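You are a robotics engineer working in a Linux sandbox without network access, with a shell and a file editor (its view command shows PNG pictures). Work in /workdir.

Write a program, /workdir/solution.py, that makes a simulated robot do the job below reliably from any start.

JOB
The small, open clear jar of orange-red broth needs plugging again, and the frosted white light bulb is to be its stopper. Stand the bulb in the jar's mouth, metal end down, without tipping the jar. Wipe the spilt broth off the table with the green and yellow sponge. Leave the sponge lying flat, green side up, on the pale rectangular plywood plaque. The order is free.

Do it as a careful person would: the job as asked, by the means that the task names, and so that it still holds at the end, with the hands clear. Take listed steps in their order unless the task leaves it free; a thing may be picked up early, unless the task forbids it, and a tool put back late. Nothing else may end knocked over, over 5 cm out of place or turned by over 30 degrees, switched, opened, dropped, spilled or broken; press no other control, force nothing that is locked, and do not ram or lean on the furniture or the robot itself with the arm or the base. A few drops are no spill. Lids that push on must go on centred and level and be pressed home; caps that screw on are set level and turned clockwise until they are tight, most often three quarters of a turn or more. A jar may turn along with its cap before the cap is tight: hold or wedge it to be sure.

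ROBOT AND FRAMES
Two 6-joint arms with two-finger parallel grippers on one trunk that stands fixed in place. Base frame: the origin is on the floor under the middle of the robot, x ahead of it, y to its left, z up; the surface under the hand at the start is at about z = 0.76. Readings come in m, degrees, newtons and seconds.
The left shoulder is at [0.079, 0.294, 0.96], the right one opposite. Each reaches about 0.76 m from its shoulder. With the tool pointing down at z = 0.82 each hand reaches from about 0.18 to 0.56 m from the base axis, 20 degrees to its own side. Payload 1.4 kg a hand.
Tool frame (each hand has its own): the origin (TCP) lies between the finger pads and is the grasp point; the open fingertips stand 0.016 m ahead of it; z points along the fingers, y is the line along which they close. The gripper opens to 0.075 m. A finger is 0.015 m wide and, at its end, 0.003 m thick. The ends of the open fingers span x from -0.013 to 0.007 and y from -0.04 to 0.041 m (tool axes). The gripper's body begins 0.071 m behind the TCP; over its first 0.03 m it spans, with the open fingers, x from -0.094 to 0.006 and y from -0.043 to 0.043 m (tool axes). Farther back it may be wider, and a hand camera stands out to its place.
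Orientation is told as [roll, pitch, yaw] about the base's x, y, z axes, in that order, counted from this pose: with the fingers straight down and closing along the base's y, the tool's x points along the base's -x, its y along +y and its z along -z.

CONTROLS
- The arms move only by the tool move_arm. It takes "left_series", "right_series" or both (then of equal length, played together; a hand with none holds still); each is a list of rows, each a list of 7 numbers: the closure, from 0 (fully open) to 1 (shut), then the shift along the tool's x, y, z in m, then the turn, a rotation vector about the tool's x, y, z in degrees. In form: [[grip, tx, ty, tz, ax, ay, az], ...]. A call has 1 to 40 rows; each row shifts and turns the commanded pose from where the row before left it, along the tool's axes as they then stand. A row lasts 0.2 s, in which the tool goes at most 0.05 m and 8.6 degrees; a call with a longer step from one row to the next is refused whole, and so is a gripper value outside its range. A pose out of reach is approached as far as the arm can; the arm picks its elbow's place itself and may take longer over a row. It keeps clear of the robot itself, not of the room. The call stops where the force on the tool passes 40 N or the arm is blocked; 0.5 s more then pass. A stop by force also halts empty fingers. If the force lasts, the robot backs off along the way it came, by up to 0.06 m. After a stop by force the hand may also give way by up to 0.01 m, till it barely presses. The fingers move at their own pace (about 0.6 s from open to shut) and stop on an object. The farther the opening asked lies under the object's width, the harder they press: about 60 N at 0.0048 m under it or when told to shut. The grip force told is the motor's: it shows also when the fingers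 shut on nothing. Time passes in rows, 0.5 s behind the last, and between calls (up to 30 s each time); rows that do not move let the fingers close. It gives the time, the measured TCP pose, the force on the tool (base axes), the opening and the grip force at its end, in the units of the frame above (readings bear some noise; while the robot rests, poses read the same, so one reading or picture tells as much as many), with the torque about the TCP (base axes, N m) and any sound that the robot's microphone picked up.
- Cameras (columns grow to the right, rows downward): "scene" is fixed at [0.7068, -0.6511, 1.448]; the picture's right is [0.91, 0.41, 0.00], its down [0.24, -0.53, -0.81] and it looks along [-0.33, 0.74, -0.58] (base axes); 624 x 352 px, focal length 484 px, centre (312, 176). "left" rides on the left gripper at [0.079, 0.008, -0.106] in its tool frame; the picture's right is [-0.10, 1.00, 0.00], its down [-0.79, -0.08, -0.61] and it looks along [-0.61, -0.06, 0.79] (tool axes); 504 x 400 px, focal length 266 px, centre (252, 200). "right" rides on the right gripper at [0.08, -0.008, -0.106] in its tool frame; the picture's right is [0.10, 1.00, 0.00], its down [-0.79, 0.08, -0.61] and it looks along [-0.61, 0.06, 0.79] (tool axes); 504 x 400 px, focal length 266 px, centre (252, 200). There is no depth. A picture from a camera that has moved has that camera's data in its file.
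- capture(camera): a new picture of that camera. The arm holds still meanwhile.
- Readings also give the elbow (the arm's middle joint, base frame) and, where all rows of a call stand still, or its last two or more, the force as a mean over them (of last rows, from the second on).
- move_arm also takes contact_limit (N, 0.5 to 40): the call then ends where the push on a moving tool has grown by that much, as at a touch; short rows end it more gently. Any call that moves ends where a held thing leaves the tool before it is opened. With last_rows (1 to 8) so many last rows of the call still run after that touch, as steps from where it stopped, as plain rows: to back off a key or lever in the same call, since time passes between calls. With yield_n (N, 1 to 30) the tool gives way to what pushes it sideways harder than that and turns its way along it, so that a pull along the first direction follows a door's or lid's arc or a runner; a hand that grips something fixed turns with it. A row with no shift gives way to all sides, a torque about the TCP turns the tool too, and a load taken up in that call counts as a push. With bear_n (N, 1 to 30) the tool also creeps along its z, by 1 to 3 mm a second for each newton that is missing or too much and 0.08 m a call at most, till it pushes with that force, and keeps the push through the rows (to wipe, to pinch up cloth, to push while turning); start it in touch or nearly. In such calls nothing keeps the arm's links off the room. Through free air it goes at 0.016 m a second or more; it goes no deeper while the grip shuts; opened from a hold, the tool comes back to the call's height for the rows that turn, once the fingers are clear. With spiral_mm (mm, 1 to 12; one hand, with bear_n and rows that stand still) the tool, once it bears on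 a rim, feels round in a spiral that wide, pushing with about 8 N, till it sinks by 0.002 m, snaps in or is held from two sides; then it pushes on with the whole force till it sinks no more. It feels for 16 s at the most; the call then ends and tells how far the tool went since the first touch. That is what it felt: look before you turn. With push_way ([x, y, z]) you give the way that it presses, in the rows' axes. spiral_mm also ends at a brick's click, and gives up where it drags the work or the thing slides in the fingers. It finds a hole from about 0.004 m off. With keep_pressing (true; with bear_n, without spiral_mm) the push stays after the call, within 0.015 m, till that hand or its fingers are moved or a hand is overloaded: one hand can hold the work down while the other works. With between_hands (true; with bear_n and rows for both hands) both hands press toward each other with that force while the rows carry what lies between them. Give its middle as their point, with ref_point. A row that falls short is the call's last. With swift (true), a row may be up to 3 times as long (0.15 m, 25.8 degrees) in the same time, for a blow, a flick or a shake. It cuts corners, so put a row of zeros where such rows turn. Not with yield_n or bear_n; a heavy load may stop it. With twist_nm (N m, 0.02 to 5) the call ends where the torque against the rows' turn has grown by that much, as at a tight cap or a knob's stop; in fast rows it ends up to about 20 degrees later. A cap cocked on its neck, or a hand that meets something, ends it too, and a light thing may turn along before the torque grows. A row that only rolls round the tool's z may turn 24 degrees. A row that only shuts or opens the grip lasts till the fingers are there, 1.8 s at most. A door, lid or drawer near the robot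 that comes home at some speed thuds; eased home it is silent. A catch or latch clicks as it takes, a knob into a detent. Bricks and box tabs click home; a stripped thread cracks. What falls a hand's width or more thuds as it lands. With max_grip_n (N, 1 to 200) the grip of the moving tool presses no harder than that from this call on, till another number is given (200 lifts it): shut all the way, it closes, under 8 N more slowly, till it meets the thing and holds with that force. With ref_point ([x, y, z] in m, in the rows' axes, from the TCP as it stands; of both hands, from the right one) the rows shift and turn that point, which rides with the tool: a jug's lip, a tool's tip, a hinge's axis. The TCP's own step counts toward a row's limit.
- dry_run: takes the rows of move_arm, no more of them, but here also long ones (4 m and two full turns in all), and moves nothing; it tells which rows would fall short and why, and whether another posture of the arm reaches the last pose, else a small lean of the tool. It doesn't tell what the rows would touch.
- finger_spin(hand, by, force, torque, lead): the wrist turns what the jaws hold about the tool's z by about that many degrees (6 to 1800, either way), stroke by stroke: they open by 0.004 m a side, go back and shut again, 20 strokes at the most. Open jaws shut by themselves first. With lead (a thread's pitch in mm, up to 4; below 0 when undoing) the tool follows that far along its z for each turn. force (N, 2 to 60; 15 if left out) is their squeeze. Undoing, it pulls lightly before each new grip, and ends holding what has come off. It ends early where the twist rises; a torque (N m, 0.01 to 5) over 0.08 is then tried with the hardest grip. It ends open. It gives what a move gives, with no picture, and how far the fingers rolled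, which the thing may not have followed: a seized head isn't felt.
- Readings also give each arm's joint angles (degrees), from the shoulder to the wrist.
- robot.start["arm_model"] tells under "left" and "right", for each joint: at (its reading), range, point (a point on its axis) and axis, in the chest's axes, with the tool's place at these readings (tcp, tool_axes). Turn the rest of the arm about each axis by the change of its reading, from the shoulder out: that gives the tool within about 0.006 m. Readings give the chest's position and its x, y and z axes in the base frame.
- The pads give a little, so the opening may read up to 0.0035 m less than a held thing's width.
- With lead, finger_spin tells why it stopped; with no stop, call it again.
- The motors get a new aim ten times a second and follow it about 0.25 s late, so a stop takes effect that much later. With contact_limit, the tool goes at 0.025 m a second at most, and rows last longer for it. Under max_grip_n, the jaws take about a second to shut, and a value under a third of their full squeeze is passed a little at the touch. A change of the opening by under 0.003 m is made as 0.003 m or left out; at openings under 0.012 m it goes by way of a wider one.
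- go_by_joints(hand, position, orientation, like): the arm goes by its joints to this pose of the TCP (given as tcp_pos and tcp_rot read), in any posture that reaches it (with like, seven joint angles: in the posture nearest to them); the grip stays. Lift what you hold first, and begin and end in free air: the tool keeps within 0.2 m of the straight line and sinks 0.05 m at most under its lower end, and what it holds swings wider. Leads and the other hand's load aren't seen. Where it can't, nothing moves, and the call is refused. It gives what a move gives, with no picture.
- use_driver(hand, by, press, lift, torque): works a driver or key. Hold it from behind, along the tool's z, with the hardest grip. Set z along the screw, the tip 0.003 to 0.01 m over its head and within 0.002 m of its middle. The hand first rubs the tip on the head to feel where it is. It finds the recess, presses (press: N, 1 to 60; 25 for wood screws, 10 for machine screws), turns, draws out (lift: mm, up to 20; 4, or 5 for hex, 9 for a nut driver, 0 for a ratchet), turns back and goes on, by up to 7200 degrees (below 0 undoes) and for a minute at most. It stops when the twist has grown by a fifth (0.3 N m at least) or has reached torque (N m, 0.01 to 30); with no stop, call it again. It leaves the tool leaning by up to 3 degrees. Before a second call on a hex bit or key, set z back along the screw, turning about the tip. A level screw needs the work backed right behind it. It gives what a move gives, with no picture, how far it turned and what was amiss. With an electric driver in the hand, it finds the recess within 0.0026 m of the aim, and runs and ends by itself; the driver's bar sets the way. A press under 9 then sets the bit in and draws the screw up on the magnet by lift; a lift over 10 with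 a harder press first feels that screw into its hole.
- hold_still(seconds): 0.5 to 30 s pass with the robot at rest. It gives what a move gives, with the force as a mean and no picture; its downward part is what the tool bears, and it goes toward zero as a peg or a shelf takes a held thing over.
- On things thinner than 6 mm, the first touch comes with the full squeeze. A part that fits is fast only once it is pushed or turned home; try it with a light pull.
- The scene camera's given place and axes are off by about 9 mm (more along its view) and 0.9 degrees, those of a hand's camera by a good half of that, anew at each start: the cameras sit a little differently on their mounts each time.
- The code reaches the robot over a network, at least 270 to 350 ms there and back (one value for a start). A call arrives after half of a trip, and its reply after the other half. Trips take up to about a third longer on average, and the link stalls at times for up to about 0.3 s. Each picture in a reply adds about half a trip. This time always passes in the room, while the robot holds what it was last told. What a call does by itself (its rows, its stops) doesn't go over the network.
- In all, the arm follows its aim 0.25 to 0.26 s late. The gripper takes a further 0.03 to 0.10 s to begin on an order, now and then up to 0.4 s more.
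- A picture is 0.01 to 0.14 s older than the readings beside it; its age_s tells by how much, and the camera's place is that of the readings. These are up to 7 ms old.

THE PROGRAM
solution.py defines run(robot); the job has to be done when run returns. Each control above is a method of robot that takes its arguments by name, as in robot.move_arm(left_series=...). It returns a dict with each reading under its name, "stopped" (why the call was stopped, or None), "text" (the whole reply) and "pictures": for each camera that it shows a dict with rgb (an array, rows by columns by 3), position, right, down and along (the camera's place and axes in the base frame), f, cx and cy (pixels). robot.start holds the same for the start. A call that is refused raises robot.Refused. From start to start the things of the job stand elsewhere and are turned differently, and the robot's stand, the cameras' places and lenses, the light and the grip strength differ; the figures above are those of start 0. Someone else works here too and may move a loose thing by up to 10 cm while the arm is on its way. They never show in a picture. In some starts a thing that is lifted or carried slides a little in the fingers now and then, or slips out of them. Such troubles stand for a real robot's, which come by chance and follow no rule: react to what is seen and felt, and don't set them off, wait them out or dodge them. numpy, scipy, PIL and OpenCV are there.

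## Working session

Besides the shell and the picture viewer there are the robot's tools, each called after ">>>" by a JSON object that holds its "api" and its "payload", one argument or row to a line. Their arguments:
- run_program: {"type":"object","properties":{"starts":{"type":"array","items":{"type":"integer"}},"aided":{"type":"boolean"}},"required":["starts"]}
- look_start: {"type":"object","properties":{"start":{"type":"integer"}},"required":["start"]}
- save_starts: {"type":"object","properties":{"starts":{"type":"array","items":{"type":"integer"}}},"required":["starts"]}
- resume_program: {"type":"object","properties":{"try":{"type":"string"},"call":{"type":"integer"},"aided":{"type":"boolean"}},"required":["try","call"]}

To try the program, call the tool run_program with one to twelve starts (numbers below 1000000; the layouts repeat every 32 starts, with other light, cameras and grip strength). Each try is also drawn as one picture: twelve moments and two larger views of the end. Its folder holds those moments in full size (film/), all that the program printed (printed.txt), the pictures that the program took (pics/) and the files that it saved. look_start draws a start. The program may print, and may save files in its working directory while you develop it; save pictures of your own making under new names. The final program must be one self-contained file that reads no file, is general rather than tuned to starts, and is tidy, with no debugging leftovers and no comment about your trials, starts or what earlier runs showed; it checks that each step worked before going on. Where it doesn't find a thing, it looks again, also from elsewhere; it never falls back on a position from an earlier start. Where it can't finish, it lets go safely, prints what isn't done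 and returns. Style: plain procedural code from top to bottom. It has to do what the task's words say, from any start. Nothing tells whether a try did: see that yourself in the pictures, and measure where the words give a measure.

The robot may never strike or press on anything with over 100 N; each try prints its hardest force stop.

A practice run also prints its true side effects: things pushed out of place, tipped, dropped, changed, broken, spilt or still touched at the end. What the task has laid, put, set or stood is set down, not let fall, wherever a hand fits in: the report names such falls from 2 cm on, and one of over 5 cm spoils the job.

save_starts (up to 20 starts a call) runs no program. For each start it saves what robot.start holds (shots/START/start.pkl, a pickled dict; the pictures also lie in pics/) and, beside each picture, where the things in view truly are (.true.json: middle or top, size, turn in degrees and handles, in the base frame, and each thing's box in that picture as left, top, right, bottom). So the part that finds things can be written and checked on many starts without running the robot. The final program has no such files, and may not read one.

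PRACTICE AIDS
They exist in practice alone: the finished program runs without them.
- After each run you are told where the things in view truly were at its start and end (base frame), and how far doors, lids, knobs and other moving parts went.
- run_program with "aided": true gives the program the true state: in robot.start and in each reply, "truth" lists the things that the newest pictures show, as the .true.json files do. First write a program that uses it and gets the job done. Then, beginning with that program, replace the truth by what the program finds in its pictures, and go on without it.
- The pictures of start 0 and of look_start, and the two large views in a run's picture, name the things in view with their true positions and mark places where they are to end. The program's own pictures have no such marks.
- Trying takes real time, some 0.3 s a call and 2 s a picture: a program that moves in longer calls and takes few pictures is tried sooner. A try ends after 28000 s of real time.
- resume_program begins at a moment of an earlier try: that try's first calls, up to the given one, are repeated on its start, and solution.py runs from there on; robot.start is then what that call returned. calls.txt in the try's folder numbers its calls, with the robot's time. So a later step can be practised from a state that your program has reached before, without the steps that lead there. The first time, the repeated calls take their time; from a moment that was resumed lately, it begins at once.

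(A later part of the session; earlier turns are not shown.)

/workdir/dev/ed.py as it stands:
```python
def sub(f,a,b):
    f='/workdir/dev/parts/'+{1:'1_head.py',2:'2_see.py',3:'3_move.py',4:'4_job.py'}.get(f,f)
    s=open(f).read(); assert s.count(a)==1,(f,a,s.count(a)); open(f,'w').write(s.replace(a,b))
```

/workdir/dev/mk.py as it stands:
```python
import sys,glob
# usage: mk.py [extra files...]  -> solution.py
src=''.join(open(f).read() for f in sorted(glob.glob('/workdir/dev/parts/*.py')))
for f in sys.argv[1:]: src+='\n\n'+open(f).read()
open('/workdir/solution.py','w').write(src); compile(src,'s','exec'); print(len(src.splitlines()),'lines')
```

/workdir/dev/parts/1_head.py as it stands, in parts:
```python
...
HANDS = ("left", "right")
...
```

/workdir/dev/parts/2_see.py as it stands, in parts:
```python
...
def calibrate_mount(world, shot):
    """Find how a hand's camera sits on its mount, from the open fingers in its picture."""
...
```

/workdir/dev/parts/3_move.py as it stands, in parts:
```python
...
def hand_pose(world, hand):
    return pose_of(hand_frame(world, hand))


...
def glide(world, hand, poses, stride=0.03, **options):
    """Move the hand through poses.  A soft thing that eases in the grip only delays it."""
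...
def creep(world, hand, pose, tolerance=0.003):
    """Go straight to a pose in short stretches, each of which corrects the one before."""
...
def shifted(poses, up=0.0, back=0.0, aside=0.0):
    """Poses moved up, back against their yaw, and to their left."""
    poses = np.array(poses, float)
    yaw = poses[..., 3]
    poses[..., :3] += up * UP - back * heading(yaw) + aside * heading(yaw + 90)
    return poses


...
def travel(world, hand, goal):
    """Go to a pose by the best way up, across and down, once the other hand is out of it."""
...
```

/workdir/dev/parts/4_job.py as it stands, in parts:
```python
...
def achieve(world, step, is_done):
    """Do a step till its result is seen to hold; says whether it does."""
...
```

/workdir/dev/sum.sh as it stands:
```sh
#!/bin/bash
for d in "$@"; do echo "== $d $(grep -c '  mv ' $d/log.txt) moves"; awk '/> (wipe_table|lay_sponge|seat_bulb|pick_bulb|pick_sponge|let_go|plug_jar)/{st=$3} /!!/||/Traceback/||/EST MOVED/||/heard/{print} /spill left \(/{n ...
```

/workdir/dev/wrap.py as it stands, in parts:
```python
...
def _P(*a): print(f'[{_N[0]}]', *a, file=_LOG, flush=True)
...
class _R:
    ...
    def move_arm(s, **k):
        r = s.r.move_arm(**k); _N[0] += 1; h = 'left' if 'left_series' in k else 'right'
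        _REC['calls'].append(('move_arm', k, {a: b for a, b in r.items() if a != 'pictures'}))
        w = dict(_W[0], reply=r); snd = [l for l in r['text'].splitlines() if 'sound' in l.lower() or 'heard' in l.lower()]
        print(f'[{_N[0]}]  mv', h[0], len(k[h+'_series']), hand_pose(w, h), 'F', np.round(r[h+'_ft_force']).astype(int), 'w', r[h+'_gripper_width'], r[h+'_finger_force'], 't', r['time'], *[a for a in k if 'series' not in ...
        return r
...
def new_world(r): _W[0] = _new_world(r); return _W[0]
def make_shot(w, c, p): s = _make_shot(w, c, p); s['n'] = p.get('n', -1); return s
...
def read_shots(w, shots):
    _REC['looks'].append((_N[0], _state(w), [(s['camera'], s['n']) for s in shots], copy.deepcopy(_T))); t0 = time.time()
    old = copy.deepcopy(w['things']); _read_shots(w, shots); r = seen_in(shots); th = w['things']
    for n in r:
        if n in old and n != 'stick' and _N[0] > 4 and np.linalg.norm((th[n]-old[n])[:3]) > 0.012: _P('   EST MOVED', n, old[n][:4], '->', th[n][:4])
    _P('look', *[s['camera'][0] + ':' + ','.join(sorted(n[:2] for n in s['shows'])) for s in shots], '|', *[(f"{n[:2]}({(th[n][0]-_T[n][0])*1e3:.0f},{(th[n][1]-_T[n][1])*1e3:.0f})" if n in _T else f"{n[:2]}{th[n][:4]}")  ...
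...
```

```bash
cd /workdir; grep -v " held " runs/023_start201/log.txt | cut -c1-125 | sed 's/| .*//' | sed -n '14,200p'
```

```text
[13] > pick_sponge
[14]  mv l 10 [ 0.35   0.238  0.893 -1.754 19.641  0.185] F [-4  1  0] w 0.075 0.1 t 29.6 
[16] look s:bu,ja,pl,sp,st l:pl,sp,st 
[17]  mv l 6 [ 0.384  0.232  0.834 -1.582 20.132  0.155] F [ 1 -1  2] w 0.075 0.0 t 35.9 
[19] look s:bu,ja,pl,sp,st l:pl,sp,st 
[20]  mv l 3 [ 0.383  0.229  0.816 -1.694 20.318 -0.291] F [ 0 -1  0] w 0.075 0.0 t 41.4 
[21]  mv l 3 [ 0.383  0.231  0.8   -1.292 20.011  0.292] F [1 0 3] w 0.075 0.1 t 42.9 
[22]  mv l 4 [ 0.382  0.231  0.785 -1.704 19.925 -0.173] F [ 0 -1  2] w 0.075 0.0 t 44.6 
[24]  mv l 4 [ 0.386  0.231  0.808 -1.383 20.817 -0.105] F [ 0  0 -2] w 0.037 7.1 t 48.1 
[25]  mv l 4 [ 0.381  0.231  0.826 -1.499 20.018 -0.286] F [ 0 -1 -2] w 0.037 7.6 t 49.8 
[26]  mv l 20 [  0.466   0.094   0.859 -11.495  19.74    0.402] F [1 0 2] w 0.037 7.8 t 54.8 
[28] look s:bu,ja,pl,st l:bu,st 
[28] spill left (777, array([0.552, 0.197, 0.76 ]), array([0.058, 0.07 , 0.   ]))
[29]  mv l 23 [  0.55    0.265   0.815 -11.829  20.163  -0.108] F [0 0 2] w 0.037 7.3 t 62.9 
[30]  mv l 3 [  0.549   0.267   0.799 -11.932  19.968   0.209] F [-5 -1  2] w 0.037 8.0 t 64.4 
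[31]  mv l 3 [  0.549   0.266   0.788 -11.631  20.362  -0.306] F [-4  0  2] w 0.0371 7.6 t 65.8 
[32]  mv l 2 [  0.549   0.266   0.786 -12.138  20.269  -0.079] F [-5  1  2] w 0.0371 8.2 t 67.2 
[33]  mv l 5 [  0.549   0.266   0.784 -12.244  20.67    0.026] F [ 1 -1  4] w 0.0372 8.7 t 69.0 bear_n push_way 
[34]  mv l 10 [  0.54    0.184   0.781 -12.264  23.187   4.805] F [1 5 6] w 0.0372 8.6 t 71.8 bear_n push_way 
[35]  mv l 4 [  0.533   0.156   0.782 -12.17   23.593   4.077] F [-1  5  5] w 0.0372 9.0 t 73.6 bear_n push_way 
[36]  mv l 11 [  0.546   0.215   0.778 -12.257  24.97   -4.41 ] F [-1 -6  6] w 0.0373 9.0 t 76.7 bear_n push_way 
[37]  mv l 6 [  0.551   0.274   0.78  -12.733  24.375  -2.411] F [-5 -4  5] w 0.0372 9.3 t 78.8 bear_n push_way 
[38]  mv l 11 [  0.542   0.21    0.777 -12.221  25.058   6.754] F [0 5 7] w 0.0372 8.5 t 81.8 bear_n push_way 
[39]  mv l 6 [  0.526   0.152   0.779 -12.226  24.97    4.398] F [-2  5  6] w 0.0372 8.3 t 83.8 bear_n push_way 
[40]  mv l 11 [  0.542   0.218   0.777 -12.365  25.176  -4.193] F [-4 -6  7] w 0.0373 8.4 t 86.9 bear_n push_way 
[41]  mv l 6 [  0.55    0.271   0.778 -12.626  24.569  -2.935] F [-7 -4  7] w 0.0372 8.9 t 88.9 bear_n push_way 
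[42]  mv l 4 [  0.542   0.286   0.786 -12.084  20.296   0.469] F [-3 -1  1] w 0.0371 8.7 t 90.5 
[43]  mv l 6 [  0.542   0.274   0.8   -11.535  18.872  -0.64 ] F [ 0  1 -3] w 0.0371 7.5 t 92.6 
[44]  mv l 5 [  0.548   0.268   0.829 -11.938  20.07    0.025] F [ 0  1 -2] w 0.0371 7.7 t 94.5 
[45]  mv l 21 [  0.467   0.091   0.864 -11.905  20.541   0.123] F [ 0 -1  2] w 0.0371 7.9 t 99.7 
[47] look s:bu,ja,pl,st l:bu,st 
[47] spill left None
[47] > lay_sponge
[47] > pick_sponge
[48]  mv l 20 [ 0.292 -0.041  0.872 -5.614 19.891  0.478] F [ 0 -1  2] w 0.0371 7.7 t 107.1 
[50] look s:bu,ja,pl,st l:bu,pl,st 
[51]  mv l 18 [ 0.374  0.084  0.851 19.806 20.099  0.06 ] F [-2  1  1] w 0.0371 7.9 t 113.8 
[53] look s:bu,ja,pl,st l:st 
[54]  mv l 4 [ 0.374  0.083  0.835 19.593 20.138 -0.223] F [ 0 -1  1] w 0.0371 8.0 t 117.7 
[55]  mv l 4 [ 0.374  0.083  0.815 19.487 19.941  0.084] F [0 0 2] w 0.0371 7.1 t 119.4 
[56]  mv l 3 [ 0.374  0.084  0.803 19.591 20.04  -0.02 ] F [ 0 -1  2] w 0.0371 7.9 t 121.0 
[56] > let_go left
[57]  mv l 3 [ 0.373  0.085  0.799 19.887 19.925 -0.02 ] F [ 2 -2  1] w 0.075 0.1 t 122.7 
[58]  mv l 4 [ 0.369  0.081  0.817 19.697 19.988 -0.131] F [ 1  0 -3] w 0.075 0.0 t 124.5 
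[59]  mv l 4 [ 0.363  0.08   0.834 19.801 19.938 -0.342] F [ 2  0 -2] w 0.075 0.0 t 126.2 
[60]  mv l 6 [ 0.347  0.076  0.879 20.132 19.785  0.029] F [ 0  1 -3] w 0.075 0.1 t 128.2 
[62] look s:bu,ja,pl,sp,st l:bu,sp,st 
[64] look s:bu,ja,pl,sp,st l:bu,sp,st 
[64] > clear_hand
[65]  mv l 17 [ 0.261  0.42   0.987  9.876  9.536 -0.198] F [ 0 -2 -2] w 0.075 0.1 t 137.4 
[65] > plug_jar
[65] > look_around right ['jar', 'bulb']
[66]  mv l 2 [ 0.259  0.419  0.993 10.054 10.544  0.369] F [ 0  0 -2] w 0.075 0.1 t 138.8 
[67]  mv r 15 [ 0.299 -0.221  0.978 30.    24.3    0.4  ] F [-1 -2 -1] w 0.075 0.1 t 142.7 
[69] look s:bu,ja,sp,st r:bu,ja,pl,sp,st 
[70]  mv r 11 [ 0.42  -0.24   0.949 49.761 39.933  0.315] F [-4  1 -2] w 0.075 0.1 t 148.1 
[72] look s:ja,st r:bu,ja,pl,sp,st 
[72] > pick_bulb right
[73]  mv r 9 [ 0.398 -0.133  0.965 26.512 45.134 -0.428] F [ 0 -1  1] w 0.075 0.0 t 154.3 
[75] look s:bu,ja,st r:bu,ja,sp,st 
[76]  mv r 4 [ 0.443 -0.113  0.913 25.744 44.831  0.195] F [-4 -2  0] w 0.075 0.1 t 158.6 
[78] look s:bu,ja,st r:bu,ja,st 
[79]  mv r 7 [ 0.456 -0.107  0.871 26.364 45.325 -0.247] F [-4 -2  1] w 0.075 0.1 t 163.6 
[81] look s:ja,st r:bu,st 
[82]  mv r 4 [ 0.464 -0.099  0.859 26.452 45.263  0.177] F [-3 -2  2] w 0.075 0.1 t 167.8 
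[83]  mv r 4 [ 0.479 -0.094  0.843 25.998 44.861  0.114] F [-4 -2  1] w 0.075 0.1 t 169.5 
[84]  mv r 3 [ 0.482 -0.093  0.844 25.707 45.056  0.102] F [-2 -1  1] w 0.0587 17.5 t 172.1 max_grip_n 
[85]  mv r 4 [ 0.477 -0.093  0.864 26.425 44.372 -0.121] F [ 1 -1 -3] w 0.0587 16.8 t 173.8 
[86]  mv r 5 [ 0.479 -0.093  0.888 26.248 45.264  0.181] F [ 0  1 -2] w 0.0587 16.8 t 175.7 
[87]  mv r 5 [ 0.476 -0.093  0.933 26.204 44.868 -0.094] F [-1 -1 -4] w 0.0587 16.6 t 177.5 
[87] > seat_bulb right
[88]    bulbfit 0.84 [-4.6  0.2 -5.9] [ 0. -1.] true tilt None
[89]  mv r 8 [ 0.54  -0.075  0.96  29.197 45.052  0.661] F [0 1 2] w 0.0587 16.5 t 180.9 
[91] look s:ja,pl,sp,st r:ja,st 
[91]    bulbfit 0.86 [-4.9  0.1 -5.6] [1. 0.] true tilt None
[92]  mv r 8 [ 0.562  0.003  0.965 29.422 44.887  0.327] F [2 1 2] w 0.0587 16.9 t 185.6 
[93]  mv r 3 [ 0.561  0.003  0.945 29.158 43.16   0.736] F [-4 -4  0] w 0.0587 16.7 t 187.1 
[94]  mv r 3 [ 0.562  0.003  0.952 29.216 43.773  0.496] F [ 3  2 -1] w 0.0587 17.1 t 188.5 
[95]  mv r 2 [ 0.562  0.003  0.958 29.179 44.371  0.547] F [ 2  2 -2] w 0.0587 17.9 t 189.7 
[97] look s:ja,pl,sp,st r:st 
[97]    bulbfit 0.92 [-4.8  0.2 -5.7] [-1. -0.] true tilt None
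[98]  mv r 2 [ 0.565  0.006  0.959 29.002 45.644  0.496] F [-4 -3 -2] w 0.0587 16.8 t 193.1 
[99]  mv r 2 [ 0.562  0.003  0.957 29.06  44.531  0.815] F [-2 -1 -1] w 0.0587 16.3 t 194.4 
[100]  mv r 2 [ 0.563  0.006  0.958 29.246 44.852  0.335] F [-5 -4 -2] w 0.0587 16.7 t 195.7 
[101]  mv r 3 [ 0.563  0.005  0.939 29.341 44.749  0.442] F [0 0 1] w 0.0587 16.5 t 197.1 
[102]  mv r 3 [ 0.564  0.006  0.93  29.312 45.149  0.483] F [0 0 3] w 0.0587 16.6 t 198.6 
[103]  mv r 2 [ 0.563  0.007  0.925 29.444 44.754  0.339] F [1 0 2] w 0.0587 16.8 t 199.8 
[105] look s:ja,pl,sp,st r:ja,st 
[105]    bulbfit 0.90 [-4.7  0.1 -5.8] [-0. -0.] true tilt None
[106]  mv r 2 [ 0.562  0.003  0.923 29.185 44.675  0.456] F [7 5 1] w 0.0587 17.2 t 203.2 
[107]  mv r 2 [ 0.561  0.006  0.925 29.389 44.674  0.451] F [ 0 -2 -2] w 0.0587 17.2 t 204.5 
[108]  mv r 3 [ 0.562  0.005  0.914 29.147 45.475  0.409] F [2 1 2] w 0.0587 16.8 t 205.9 
[109]  mv r 3 [ 0.561  0.005  0.903 29.153 45.363  0.701] F [-1 -1  1] w 0.0587 16.5 t 207.5 
[110]  mv r 2 [ 0.561  0.004  0.895 29.193 44.673  0.445] F [-4 -3  0] w 0.0587 16.8 t 208.7 
[111]  mv r 2 [ 0.562  0.008  0.899 29.345 45.467  0.612] F [ 2  0 -2] w 0.0587 16.8 t 210.0 
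[112]  mv r 2 [ 0.561  0.004  0.897 29.096 44.669  0.541] F [3 3 0] w 0.0587 17.1 t 211.3 
[113]  mv r 2 [ 0.561  0.006  0.898 29.276 45.076  0.37 ] F [ 3  2 -1] w 0.0587 17.0 t 212.5 
[114]  mv r 4 [ 0.562  0.005  0.891 29.034 45.546  1.127] F [-3 -1  1] w 0.0587 17.2 t 214.2 
[115] look s:ja,pl,sp,st 
[115] > let_go right
[116]  mv r 3 [ 0.562  0.005  0.889 29.05  45.349  1.109] F [-5 -3  0] w 0.0746 0.1 t 217.0 
[117]  mv r 4 [ 0.552  0.     0.9   29.154 45.353  1.004] F [7 5 0] w 0.0746 0.0 t 218.7 
[118]  mv r 4 [ 0.542 -0.007  0.914 29.044 45.552  1.018] F [4 3 0] w 0.0746 0.0 t 220.3 
[119]  mv r 8 [ 0.513 -0.024  0.968 29.153 45.353  1.004] F [ 0  0 -2] w 0.0746 0.1 t 222.8 
[121] look s:bu,ja,pl,sp,st r:bu,ja,st 
[121] > clear_hand
[122]  mv r 20 [  0.248  -0.45    0.989 -25.35    9.967   0.306] F [-3  2 -2] w 0.0746 0.0 t 230.1 
[124] look s:bu,ja,pl,sp,st r: 
[126] look s:bu,ja,pl,sp,st r: 
```

```bash
cd /workdir/dev; python - <<'E'
from ed import sub
sub(3,'''    creep(world, hand, shifted(pose, 0.012), tolerance=0.002)
    glide(world, hand, [pose], 0.006)
''','''    creep(world, hand, shifted(pose, 0.02))
    for height in (0.008, 0):
        glide(world, hand, [shifted(pose, height)], 0.006)
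''')
E
python mk.py wrap.py
```

```text
1573 lines
```

>>> {"api": "run_program", "payload": {
  "starts": [300,301,302,303,304,305,306,307,308,309,310,311]
}}

```text
start 300: the program ran to its end; ended at 216 s after 119 calls; force stops 0; side effects: none; picture: runs/024_start300/film.png
truly, at the start (base frame, m): frosted bulb middle [0.48, -0.19, 0.817], turned -90.0 degrees; bead jar top [0.48, -0.064, 0.764], turned 65.0 degrees; sponge middle [0.36, 0.191, 0.776]; plywood plaque top [0.358, -0.177, 0.772], turned 52.0 degrees; bead jar middle [0.48, -0.064, 0.809], turned 65.0 degrees; plywood plaque middle [0.358, -0.177, 0.766], turned 140.0 degrees; white mixing cup middle [0.48, -0.19, 0.79], turned -90.0 degrees; tweezers arm middle [0.601, -0.435, 0.764], turned to -0.0 degrees (shut 0.0, open 4.0); tweezers middle [0.611, -0.427, 0.764], turned -90.0 degrees
truly, at the end (base frame, m): frosted bulb middle [0.48, -0.064, 0.856], turned -76.0 degrees; bead jar top [0.48, -0.064, 0.764], turned 65.0 degrees; sponge middle [0.357, -0.174, 0.788]; plywood plaque top [0.358, -0.177, 0.772], turned 52.0 degrees; plywood plaque middle [0.358, -0.177, 0.766], turned 140.0 degrees; white mixing cup middle [0.48, -0.19, 0.79], turned -90.0 degrees; tweezers middle [0.611, -0.427, 0.764], turned -90.0 degrees; tweezers arm middle [0.601, -0.435, 0.764], turned to -0.0 degrees (shut 0.0, open 4.0)
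truly, parts that move: tweezers arm turns from 0 (shut) to 4 (open) degrees: -0 at the start, -0 to -0 on the way, -0 at the end; turntable plate turns from 0 (shut) to 360 (open) degrees: -0 at the start, -0 to -0 on the way, -0 at the end; glue gun trigger turns from 0 (shut) to 20 (open) degrees: -0 at the start, -0 to -0 on the way, -0 at the end; glue gun switch slides from 0 (shut) to 6 (open) mm: -0 at the start, -0 to -0 on the way, -0 at the end

start 301: the program ran to its end; ended at 213 s after 116 calls; force stops 0; side effects: none; picture: runs/024_start301/film.png
truly, at the start (base frame, m): frosted bulb middle [0.43, -0.14, 0.817], turned -90.0 degrees; bead jar top [0.473, -0.045, 0.764], turned -44.0 degrees; sponge middle [0.285, 0.2, 0.776]; plywood plaque top [0.309, 0.008, 0.772], turned -36.0 degrees; plywood plaque middle [0.309, 0.008, 0.766], turned 52.0 degrees; bead jar middle [0.473, -0.045, 0.809], turned -44.0 degrees; white mixing cup middle [0.43, -0.14, 0.79], turned -90.0 degrees; tweezers arm middle [0.551, -0.384, 0.764], turned to -0.0 degrees (shut 0.0, open 4.0); tweezers middle [0.561, -0.377, 0.764], turned -90.0 degrees; wide craft stick middle [0.613, 0.113, 0.761], turned -23.0 degrees; hard rubber glue board middle [0.59, -0.56, 0.761], turned -88.0 degrees
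truly, at the end (base frame, m): frosted bulb middle [0.473, -0.045, 0.856], turned -83.0 degrees; bead jar top [0.473, -0.045, 0.764], turned -44.0 degrees; sponge middle [0.31, 0.01, 0.788]; plywood plaque top [0.309, 0.008, 0.772], turned -36.0 degrees; tweezers arm middle [0.551, -0.384, 0.764], turned to -0.0 degrees (shut 0.0, open 4.0); tweezers middle [0.561, -0.377, 0.764], turned -90.0 degrees; white mixing cup middle [0.43, -0.14, 0.79], turned -90.0 degrees; hard rubber glue board middle [0.59, -0.56, 0.761], turned -88.0 degrees
truly, parts that move: tweezers arm turns from 0 (shut) to 4 (open) degrees: -0 at the start, -0 to -0 on the way, -0 at the end; turntable plate turns from 0 (shut) to 360 (open) degrees: -0 at the start, -0 to -0 on the way, -0 at the end; glue gun trigger turns from 0 (shut) to 20 (open) degrees: -0 at the start, -0 to -0 on the way, -0 at the end

start 302: the program ran to its end; ended at 238 s after 123 calls; force stops 0; side effects: none; picture: runs/024_start302/film.png
truly, at the start (base frame, m): frosted bulb middle [0.48, -0.19, 0.817], turned -90.0 degrees; bead jar top [0.606, -0.081, 0.764], turned -90.0 degrees; sponge middle [0.477, 0.225, 0.776]; plywood plaque top [0.289, -0.046, 0.772], turned 133.0 degrees; plywood plaque middle [0.289, -0.046, 0.766], turned -139.0 degrees; tweezers arm middle [0.601, -0.435, 0.764], turned to -0.0 degrees (shut 0.0, open 4.0); tweezers middle [0.611, -0.427, 0.764], turned -90.0 degrees; hard rubber glue board middle [0.64, -0.61, 0.761], turned -88.0 degrees; bead jar middle [0.606, -0.081, 0.809], turned -90.0 degrees; white mixing cup middle [0.48, -0.19, 0.79], turned -90.0 degrees; wide craft stick middle [0.664, 0.063, 0.761], turned -23.0 degrees;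 plywood disc middle [0.6, -0.8, 0.763], turned -50.0 degrees; plastic grass tuft middle [0.726, -0.467, 0.769], turned -102.0 degrees
truly, at the end (base frame, m): frosted bulb middle [0.606, -0.081, 0.856], turned -87.0 degrees; bead jar top [0.606, -0.081, 0.764], turned -90.0 degrees; sponge middle [0.288, -0.049, 0.788]; plywood plaque top [0.289, -0.046, 0.772], turned 133.0 degrees; sanding block middle [0.555, 0.56, 0.775], turned -90.0 degrees; white mixing cup middle [0.48, -0.19, 0.79], turned -90.0 degrees
truly, parts that move: tweezers arm turns from 0 (shut) to 4 (open) degrees: -0 at the start, -0 to -0 on the way, -0 at the end; turntable plate turns from 0 (shut) to 360 (open) degrees: -0 at the start, -0 to -0 on the way, -0 at the end; glue gun trigger turns from 0 (shut) to 20 (open) degrees: -0 at the start, -0 to -0 on the way, -0 at the end

start 303: the program ran to its end; ended at 213 s after 119 calls; force stops 0; side effects: none; picture: runs/024_start303/film.png
truly, at the start (base frame, m): frosted bulb middle [0.48, -0.19, 0.817], turned -90.0 degrees; bead jar top [0.552, -0.07, 0.764], turned 9.0 degrees; sponge middle [0.357, 0.178, 0.776]; plywood plaque top [0.375, -0.014, 0.772], turned 93.0 degrees; plywood plaque middle [0.375, -0.014, 0.766], turned -179.0 degrees; bead jar middle [0.552, -0.07, 0.809], turned 9.0 degrees; white mixing cup middle [0.48, -0.19, 0.79], turned -90.0 degrees; tweezers arm middle [0.601, -0.435, 0.764], turned to -0.0 degrees (shut 0.0, open 4.0); tweezers middle [0.611, -0.427, 0.764], turned -90.0 degrees; wide craft stick middle [0.664, 0.063, 0.761], turned -23.0 degrees
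truly, at the end (base frame, m): frosted bulb middle [0.552, -0.07, 0.856], turned -81.0 degrees; bead jar top [0.552, -0.07, 0.764], turned 9.0 degrees; sponge middle [0.373, -0.013, 0.788]; plywood plaque top [0.375, -0.014, 0.772], turned 93.0 degrees; sanding block middle [0.555, 0.56, 0.775], turned -90.0 degrees; white mixing cup middle [0.48, -0.19, 0.79], turned -90.0 degrees; tweezers arm middle [0.601, -0.435, 0.764], turned to -0.0 degrees (shut 0.0, open 4.0); tweezers middle [0.611, -0.427, 0.764], turned -90.0 degrees
truly, parts that move: tweezers arm turns from 0 (shut) to 4 (open) degrees: -0 at the start, -0 to -0 on the way, -0 at the end; turntable plate turns from 0 (shut) to 360 (open) degrees: -0 at the start, -0 to -0 on the way, -0 at the end

start 304: the program ran to its end; ended at 207 s after 117 calls; force stops 0; side effects: none; picture: runs/024_start304/film.png
truly, at the start (base frame, m): frosted bulb middle [0.43, -0.14, 0.817], turned -90.0 degrees; bead jar top [0.42, -0.003, 0.764], turned -16.0 degrees; sponge middle [0.28, 0.228, 0.776]; plywood plaque top [0.283, -0.01, 0.772], turned -88.0 degrees; bead jar middle [0.42, -0.003, 0.809], turned -16.0 degrees; plywood plaque middle [0.283, -0.01, 0.766], turned 0.0 degrees; wide craft stick middle [0.614, 0.113, 0.761], turned -23.0 degrees; tweezers arm middle [0.551, -0.385, 0.764], turned to -0.0 degrees (shut 0.0, open 4.0); white mixing cup middle [0.43, -0.14, 0.79], turned -90.0 degrees; tweezers middle [0.561, -0.377, 0.764], turned -90.0 degrees; hard rubber glue board middle [0.59, -0.56, 0.761], turned -88.0 degrees
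truly, at the end (base frame, m): frosted bulb middle [0.419, -0.003, 0.856], turned -75.0 degrees; bead jar top [0.42, -0.003, 0.764], turned -16.0 degrees; sponge middle [0.284, -0.011, 0.788]; plywood plaque top [0.283, -0.01, 0.772], turned -88.0 degrees; sanding block middle [0.505, 0.61, 0.775], turned -90.0 degrees; tweezers arm middle [0.551, -0.385, 0.764], turned to -0.0 degrees (shut 0.0, open 4.0); tweezers middle [0.561, -0.377, 0.764], turned -90.0 degrees; white mixing cup middle [0.43, -0.14, 0.79], turned -90.0 degrees; hard rubber glue board middle [0.59, -0.56, 0.761], turned -88.0 degrees; turntable plate middle [0.63, 0.55, 0.803], turned to -0.0 degrees (shut 0.0, open 360.0); painting turntable middle [0.63, 0.55, 0.779], turned -90.0 degrees
truly, parts that move: tweezers arm turns from 0 (shut) to 4 (open) degrees: -0 at the start, -0 to -0 on the way, -0 at the end; turntable plate turns from 0 (shut) to 360 (open) degrees: -0 at the start, -0 to -0 on the way, -0 at the end; glue gun trigger turns from 0 (shut) to 20 (open) degrees: -0 at the start, -0 to -0 on the way, -0 at the end

start 305: the program ran to its end; ended at 219 s after 120 calls; force stops 0; side effects: none; picture: runs/024_start305/film.png
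truly, at the start (base frame, m): frosted bulb middle [0.48, -0.14, 0.817], turned -90.0 degrees; bead jar top [0.638, -0.043, 0.764], turned -69.0 degrees; sponge middle [0.365, 0.076, 0.776]; plywood plaque top [0.305, -0.059, 0.772], turned 84.0 degrees; plywood plaque middle [0.305, -0.059, 0.766], turned 172.0 degrees; tweezers arm middle [0.601, -0.385, 0.764], turned to -0.0 degrees (shut 0.0, open 4.0); tweezers middle [0.611, -0.377, 0.764], turned -90.0 degrees; white mixing cup middle [0.48, -0.14, 0.79], turned -90.0 degrees; hard rubber glue board middle [0.64, -0.56, 0.761], turned -88.0 degrees; bead jar middle [0.638, -0.043, 0.809], turned -69.0 degrees; wide craft stick middle [0.664, 0.113, 0.761], turned -23.0 degrees
truly, at the end (base frame, m): frosted bulb middle [0.638, -0.043, 0.856], turned -87.0 degrees; bead jar top [0.638, -0.043, 0.764], turned -69.0 degrees; sponge middle [0.308, -0.058, 0.788]; plywood plaque top [0.305, -0.059, 0.772], turned 84.0 degrees; sanding block middle [0.555, 0.61, 0.775], turned -90.0 degrees; white mixing cup middle [0.48, -0.14, 0.79], turned -90.0 degrees; plywood plaque middle [0.305, -0.059, 0.766], turned 172.0 degrees
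truly, parts that move: tweezers arm turns from 0 (shut) to 4 (open) degrees: -0 at the start, -0 to -0 on the way, -0 at the end; turntable plate turns from 0 (shut) to 360 (open) degrees: -0 at the start, -0 to -0 on the way, -0 at the end; glue gun trigger turns from 0 (shut) to 20 (open) degrees: -0 at the start, -0 to -0 on the way, -0 at the end

start 306: the program ran to its end; ended at 223 s after 123 calls; force stops 0; side effects: none; picture: runs/024_start306/film.png
truly, at the start (base frame, m): frosted bulb middle [0.43, -0.14, 0.817], turned -90.0 degrees; bead jar top [0.579, 0.032, 0.764], turned -85.0 degrees; sponge middle [0.378, 0.279, 0.776]; plywood plaque top [0.268, -0.133, 0.772], turned 90.0 degrees; tweezers arm middle [0.551, -0.385, 0.764], turned to -0.0 degrees (shut 0.0, open 4.0); tweezers middle [0.561, -0.377, 0.764], turned -90.0 degrees; plywood plaque middle [0.268, -0.133, 0.766], turned 178.0 degrees; bead jar middle [0.579, 0.032, 0.809], turned -85.0 degrees; white mixing cup middle [0.43, -0.14, 0.79], turned -90.0 degrees; hard rubber glue board middle [0.59, -0.56, 0.761], turned -88.0 degrees; wide craft stick middle [0.614, 0.113, 0.761], turned -23.0 degrees; plastic grass tuft middle [0.676, -0.417, 0.769], turned -102.0 degrees
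truly, at the end (base frame, m): frosted bulb middle [0.579, 0.032, 0.856], turned -81.0 degrees; bead jar top [0.579, 0.032, 0.764], turned -85.0 degrees; sponge middle [0.271, -0.132, 0.788]; plywood plaque top [0.268, -0.133, 0.772], turned 90.0 degrees; sanding block middle [0.505, 0.61, 0.775], turned -90.0 degrees; tweezers arm middle [0.551, -0.385, 0.764], turned to -0.0 degrees (shut 0.0, open 4.0); tweezers middle [0.561, -0.377, 0.764], turned -90.0 degrees; plywood plaque middle [0.268, -0.133, 0.766], turned 178.0 degrees; white mixing cup middle [0.43, -0.14, 0.79], turned -90.0 degrees; hard rubber glue board middle [0.59, -0.56, 0.761], turned -88.0 degrees; turntable plate middle [0.63, 0.55, 0.803], turned to -0.0 degrees (shut 0.0, open 360.0); painting turntable middle [0.63, 0.55, 0.779], turned -90.0 degrees
truly, parts that move: tweezers arm turns from 0 (shut) to 4 (open) degrees: -0 at the start, -0 to -0 on the way, -0 at the end; turntable plate turns from 0 (shut) to 360 (open) degrees: -0 at the start, -0 to -0 on the way, -0 at the end; glue gun trigger turns from 0 (shut) to 20 (open) degrees: -0 at the start, -0 to -0 on the way, -0 at the end

start 307: the program ran to its end; ended at 231 s after 118 calls; force stops 0; side effects: none; picture: runs/024_start307/film.png
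truly, at the start (base frame, m): frosted bulb middle [0.53, -0.09, 0.817], turned -90.0 degrees; bead jar top [0.612, 0.032, 0.764], turned -55.0 degrees; sponge middle [0.402, 0.308, 0.776]; plywood plaque top [0.398, -0.02, 0.772], turned -92.0 degrees; plywood plaque middle [0.398, -0.02, 0.766], turned -4.0 degrees; bead jar middle [0.612, 0.032, 0.809], turned -55.0 degrees; white mixing cup middle [0.53, -0.09, 0.79], turned -90.0 degrees; tweezers arm middle [0.651, -0.334, 0.764], turned to -0.0 degrees (shut 0.0, open 4.0); tweezers middle [0.661, -0.327, 0.764], turned -90.0 degrees
truly, at the end (base frame, m): frosted bulb middle [0.612, 0.032, 0.856], turned -85.0 degrees; bead jar top [0.612, 0.032, 0.764], turned -55.0 degrees; sponge middle [0.402, -0.021, 0.788]; plywood plaque top [0.398, -0.02, 0.772], turned -92.0 degrees
truly, parts that move: tweezers arm turns from 0 (shut) to 4 (open) degrees: -0 at the start, -0 to -0 on the way, -0 at the end; turntable plate turns from 0 (shut) to 360 (open) degrees: -0 at the start, -0 to -0 on the way, -0 at the end

start 308: the program ran to its end; ended at 223 s after 122 calls; force stops 0; side effects: none; picture: runs/024_start308/film.png
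truly, at the start (base frame, m): frosted bulb middle [0.48, -0.09, 0.817], turned -90.0 degrees; bead jar top [0.604, -0.013, 0.764], turned -41.0 degrees; sponge middle [0.316, 0.146, 0.776]; plywood plaque top [0.291, -0.015, 0.772], turned 148.0 degrees; plywood plaque middle [0.291, -0.015, 0.766], turned -124.0 degrees; white mixing cup middle [0.48, -0.09, 0.79], turned -90.0 degrees; bead jar middle [0.604, -0.013, 0.809], turned -41.0 degrees; wide craft stick middle [0.664, 0.163, 0.761], turned -23.0 degrees; tweezers arm middle [0.601, -0.335, 0.764], turned to -0.0 degrees (shut 0.0, open 4.0); tweezers middle [0.611, -0.327, 0.764], turned -90.0 degrees; hard rubber glue board middle [0.64, -0.51, 0.761], turned -88.0 degrees
truly, at the end (base frame, m): frosted bulb middle [0.604, -0.013, 0.856], turned -86.0 degrees; bead jar top [0.604, -0.013, 0.764], turned -41.0 degrees; sponge middle [0.29, -0.018, 0.788]; plywood plaque top [0.291, -0.015, 0.772], turned 148.0 degrees; tweezers arm middle [0.601, -0.335, 0.764], turned to -0.0 degrees (shut 0.0, open 4.0); tweezers middle [0.611, -0.327, 0.764], turned -90.0 degrees; sanding block middle [0.555, 0.66, 0.775], turned -90.0 degrees
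truly, parts that move: tweezers arm turns from 0 (shut) to 4 (open) degrees: -0 at the start, -0 to -0 on the way, -0 at the end; turntable plate turns from 0 (shut) to 360 (open) degrees: -0 at the start, -0 to -0 on the way, -0 at the end

start 309: the program ran to its end; ended at 227 s after 126 calls; force stops 0; side effects: none; picture: runs/024_start309/film.png
truly, at the start (base frame, m): frosted bulb middle [0.43, -0.19, 0.817], turned -90.0 degrees; bead jar top [0.332, -0.049, 0.764], turned 177.0 degrees; sponge middle [0.325, 0.136, 0.776]; plywood plaque top [0.294, -0.163, 0.772], turned -59.0 degrees; bead jar middle [0.332, -0.049, 0.809], turned 177.0 degrees; plywood plaque middle [0.294, -0.163, 0.766], turned 29.0 degrees; tweezers arm middle [0.551, -0.435, 0.764], turned to -0.0 degrees (shut 0.0, open 4.0); tweezers middle [0.561, -0.427, 0.764], turned -90.0 degrees; wide craft stick middle [0.614, 0.063, 0.761], turned -23.0 degrees; white mixing cup middle [0.43, -0.19, 0.79], turned -90.0 degrees; hard rubber glue board middle [0.59, -0.61, 0.761], turned -88.0 degrees
truly, at the end (base frame, m): frosted bulb middle [0.332, -0.049, 0.856], turned -62.0 degrees; bead jar top [0.332, -0.049, 0.764], turned 177.0 degrees; sponge middle [0.298, -0.165, 0.788]; plywood plaque top [0.294, -0.163, 0.772], turned -59.0 degrees; sanding block middle [0.505, 0.56, 0.775], turned -90.0 degrees; plywood plaque middle [0.294, -0.163, 0.766], turned 29.0 degrees; white mixing cup middle [0.43, -0.19, 0.79], turned -90.0 degrees; tweezers arm middle [0.551, -0.435, 0.764], turned to -0.0 degrees (shut 0.0, open 4.0); tweezers middle [0.561, -0.427, 0.764], turned -90.0 degrees; hard rubber glue board middle [0.59, -0.61, 0.761],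 turned -88.0 degrees
truly, parts that move: tweezers arm turns from 0 (shut) to 4 (open) degrees: -0 at the start, -0 to -0 on the way, -0 at the end; turntable plate turns from 0 (shut) to 360 (open) degrees: -0 at the start, -0 to -0 on the way, -0 at the end; glue gun trigger turns from 0 (shut) to 20 (open) degrees: -0 at the start, -0 to -0 on the way, -0 at the end

start 310: the program ran to its end; ended at 253 s after 128 calls; force stops 0; side effects: none; picture: runs/024_start310/film.png
truly, at the start (base frame, m): frosted bulb middle [0.53, -0.09, 0.817], turned -90.0 degrees; bead jar top [0.432, 0.021, 0.764], turned 145.0 degrees; sponge middle [0.48, 0.171, 0.776]; plywood plaque top [0.353, 0.15, 0.772], turned 130.0 degrees; plywood plaque middle [0.353, 0.15, 0.766], turned -142.0 degrees; bead jar middle [0.432, 0.021, 0.809], turned 145.0 degrees; white mixing cup middle [0.53, -0.09, 0.79], turned -90.0 degrees; wide craft stick middle [0.713, 0.163, 0.761], turned -23.0 degrees; tweezers arm middle [0.651, -0.334, 0.764], turned to -0.0 degrees (shut 0.0, open 4.0); tweezers middle [0.661, -0.327, 0.764], turned -90.0 degrees
truly, at the end (base frame, m): frosted bulb middle [0.432, 0.021, 0.856], turned -74.0 degrees; bead jar top [0.432, 0.021, 0.764], turned 145.0 degrees; sponge middle [0.353, 0.153, 0.788]; plywood plaque top [0.353, 0.15, 0.772], turned 130.0 degrees; plywood plaque middle [0.353, 0.15, 0.766], turned -142.0 degrees
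truly, parts that move: tweezers arm turns from 0 (shut) to 4 (open) degrees: -0 at the start, -0 to -0 on the way, -0 at the end; turntable plate turns from 0 (shut) to 360 (open) degrees: -0 at the start, -0 to -0 on the way, -0 at the end; glue gun trigger turns from 0 (shut) to 20 (open) degrees: -0 at the start, -0 to -0 on the way, -0 at the end

start 311: the program ran to its end; ended at 224 s after 121 calls; force stops 0; side effects: none; picture: runs/024_start311/film.png
truly, at the start (base frame, m): frosted bulb middle [0.48, -0.14, 0.817], turned -90.0 degrees; bead jar top [0.592, -0.091, 0.764], turned 111.0 degrees; sponge middle [0.382, 0.094, 0.776]; plywood plaque top [0.348, -0.163, 0.772], turned 145.0 degrees; plywood plaque middle [0.348, -0.163, 0.766], turned -127.0 degrees; white mixing cup middle [0.48, -0.14, 0.79], turned -90.0 degrees; bead jar middle [0.592, -0.091, 0.809], turned 111.0 degrees; tweezers arm middle [0.601, -0.384, 0.764], turned to -0.0 degrees (shut 0.0, open 4.0); hard rubber glue board middle [0.64, -0.56, 0.761], turned -88.0 degrees; tweezers middle [0.611, -0.377, 0.764], turned -90.0 degrees; wide craft stick middle [0.663, 0.113, 0.761], turned -23.0 degrees
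truly, at the end (base frame, m): frosted bulb middle [0.592, -0.091, 0.856], turned -91.0 degrees; bead jar top [0.592, -0.091, 0.764], turned 111.0 degrees; sponge middle [0.342, -0.162, 0.788]; plywood plaque top [0.348, -0.163, 0.772], turned 145.0 degrees; plywood plaque middle [0.348, -0.163, 0.766], turned -127.0 degrees; tweezers arm middle [0.601, -0.384, 0.764], turned to -0.0 degrees (shut 0.0, open 4.0); tweezers middle [0.611, -0.377, 0.764], turned -90.0 degrees; white mixing cup middle [0.48, -0.14, 0.79], turned -90.0 degrees
truly, parts that move: tweezers arm turns from 0 (shut) to 4 (open) degrees: -0 at the start, -0 to -0 on the way, -0 at the end; turntable plate turns from 0 (shut) to 360 (open) degrees: -0 at the start, -0 to -0 on the way, -0 at the end; glue gun trigger turns from 0 (shut) to 20 (open) degrees: -0 at the start, -0 to -0 on the way, -0 at the end
```

```bash
cd /workdir; dev/sum.sh runs/024_*; cat runs/024_*/printed.txt; grep -h bulbfit runs/024_*/log.txt | awk '{print $3}' | sort | sed -n '1,4p'; for d in runs/024_*; do grep bulbfit $d/log.txt | sed 's/.*bulbfit//; s/true.*//' | tr -d '\n' | tr -s ' '; echo; done
```

```text
== runs/024_start300 71 moves
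== runs/024_start301 68 moves
== runs/024_start302 75 moves
== runs/024_start303 71 moves
== runs/024_start304 69 moves
== runs/024_start305 72 moves
== runs/024_start306 75 moves
[10] EST MOVED sponge [ 0.386 0.261 0.792 142.582] -> [ 0.377 0.272 0.792 142.273]
== runs/024_start307 70 moves
== runs/024_start308 74 moves
== runs/024_start309 76 moves
[52] EST MOVED plaque [ 0.292 -0.161 0.772 29.074] -> [ 0.291 -0.174 0.772 29.668]
== runs/024_start310 76 moves
== runs/024_start311 73 moves
0.70
0.72
0.76
0.78
 0.80 [-2.3 0.2 -3.5] [1. 0.] 0.88 [-2. 0.3 -3.5] [-1. -0.] 0.78 [-1.9 0.3 -3.5] [-1. -0.] 0.86 [-1.9 0.3 -3.5] [0. 0.] 
 0.88 [-0.3 0.1 -5.4] [ 1. -0.] 0.86 [-0.1 0.1 -5.1] [-1. 0.] 0.88 [-0. 0.1 -5.1] [-1. 0.] 0.84 [-0.1 0.1 -5.1] [0. 0.] 
 0.88 [ 1.8 0.1 -6.1] [-1. 0.] 0.84 [ 1.7 0.2 -5.9] [ 0. -0.] 0.78 [ 2. 0.1 -5.8] [-1. -0.] 0.82 [ 1.7 0.1 -5.5] [1. 0.] 
 0.84 [ 3.7 0.2 -7.1] [-0. 0.] 0.90 [ 4.1 0.2 -7.3] [-2. -0.] 0.80 [ 4.3 0.2 -7.2] [-1. 0.] 0.82 [ 4.2 0.2 -7.1] [ 1. -0.] 
 0.70 [ 3.2 0.1 -6.6] [0. 0.] 0.72 [ 3.3 0.1 -6.4] [-0. -0.] 0.78 [ 3.1 -0. -5.2] [-0. 0.] 0.76 [ 3.2 -0.1 -5.4] [0. 0.] 
 0.88 [-4. 0. -4.6] [0. 0.] 0.90 [-3.9 0. -4.6] [-1. 0.] 0.80 [-3.9 -0. -4.5] [ 0. -0.] 0.84 [-3.8 0. -4.5] [-0. -0.] 
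 0.86 [-0.8 0.1 -5.4] [-0. 0.] 0.90 [-1.1 0.1 -4.5] [-1. 0.] 0.86 [-0.8 0.1 -4.6] [-1. 0.] 0.90 [-0.9 0.1 -4.6] [ 1. -0.] 
 0.94 [ 2.3 0. -9. ] [-0. 0.] 0.86 [ 2.5 0.1 -9.1] [-1. -0.] 0.96 [ 2.4 0.1 -8.9] [1. 0.] 0.88 [ 2.4 0.1 -8.7] [-1. -0.] 
 0.92 [-4.4 0. -4.7] [ 1. -0.] 0.86 [-4.5 0. -4.7] [-0. 0.] 0.84 [-4.6 -0. -4.3] [ 0. -0.] 0.86 [-4.6 -0. -4.2] [ 1. -0.] 
 0.88 [ 0.5 0.2 -5.8] [-1. -0.] 0.90 [ 0.5 0. -5.3] [-1. 0.] 0.90 [ 0.3 0. -5.2] [0. 0.] 0.84 [ 0.4 0.1 -5.3] [-0. -0.] 
 0.84 [ 3.3 0.1 -6.1] [-1. 1.] 0.86 [ 2.7 0.1 -5.9] [-0. 1.] 0.84 [ 2.5 0. -5.7] [ 0. -0.] 0.80 [ 2.3 0. -5.4] [1. 0.] 
 0.84 [-0.6 0.3 -8.2] [-0. -1.] 0.88 [-0.7 0.3 -8. ] [1. 0.] 0.86 [-0.4 0.3 -8.2] [-1. -0.] 0.82 [-0.2 0.3 -8.3] [-1. -0.] 
```

View /workdir/runs/024_start310/film.png

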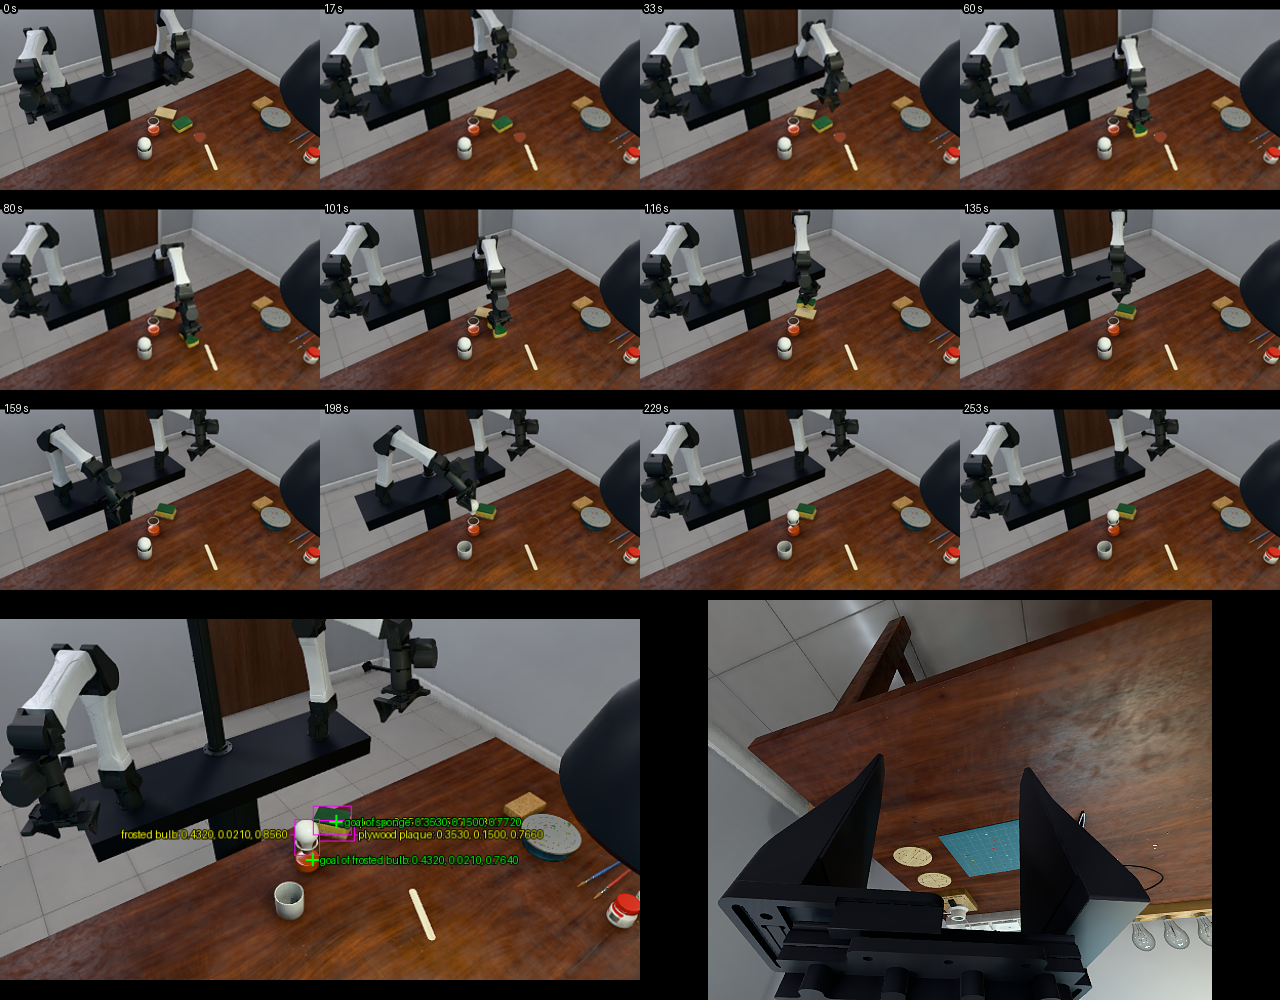

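```bash
cd /workdir/dev; cp -r parts parts_v024; cat > inj_bulb.py <<'E'
_seat = seat_bulb; _dropped = []
def seat_bulb(w, hand):
    if not _dropped:
        _dropped.append(1)
        rng = np.random.default_rng(int(abs(w['things']['jar'][0]) * 1e6))
        p = hand_pose(w, hand); jar = w['things']['jar']; cup = w['things']['cup']
        for _ in range(200):
            q = cup[:2] + (jar[:2] - cup[:2]) * rng.uniform(0.3, 0.8) + rng.normal(size=2) * 0.03
            if np.linalg.norm(q - jar[:2]) > 0.045 and np.linalg.norm(q - cup[:2]) > 0.045: break
        travel(w, hand, np.array([*q, 0.95, *p[3:]])); _P('DROP at', q)
        w['reply'] = w['robot'].move_arm(**{hand + '_series': [[0.1, 0, 0, 0, 0, 0, 0]] * 4 + [[1, 0, 0, 0, 0, 0, 0]] * 8})
    _seat(w, hand)
def _run(robot):
    world = new_world(robot)
    for hand in HANDS:
        calibrate_mount(world, make_shot(world, hand, robot.start["pictures"][hand]))
    read_shots(world, [make_shot(world, "scene", robot.start["pictures"]["scene"])])
    world['busy'] = 'left'
    _P('RESULT', achieve(world, plug_jar, bulb_is_in_jar), achieve(world, clear_hand, hand_is_clear))
E
python mk.py wrap.py inj_bulb.py
```

```text
1594 lines
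```

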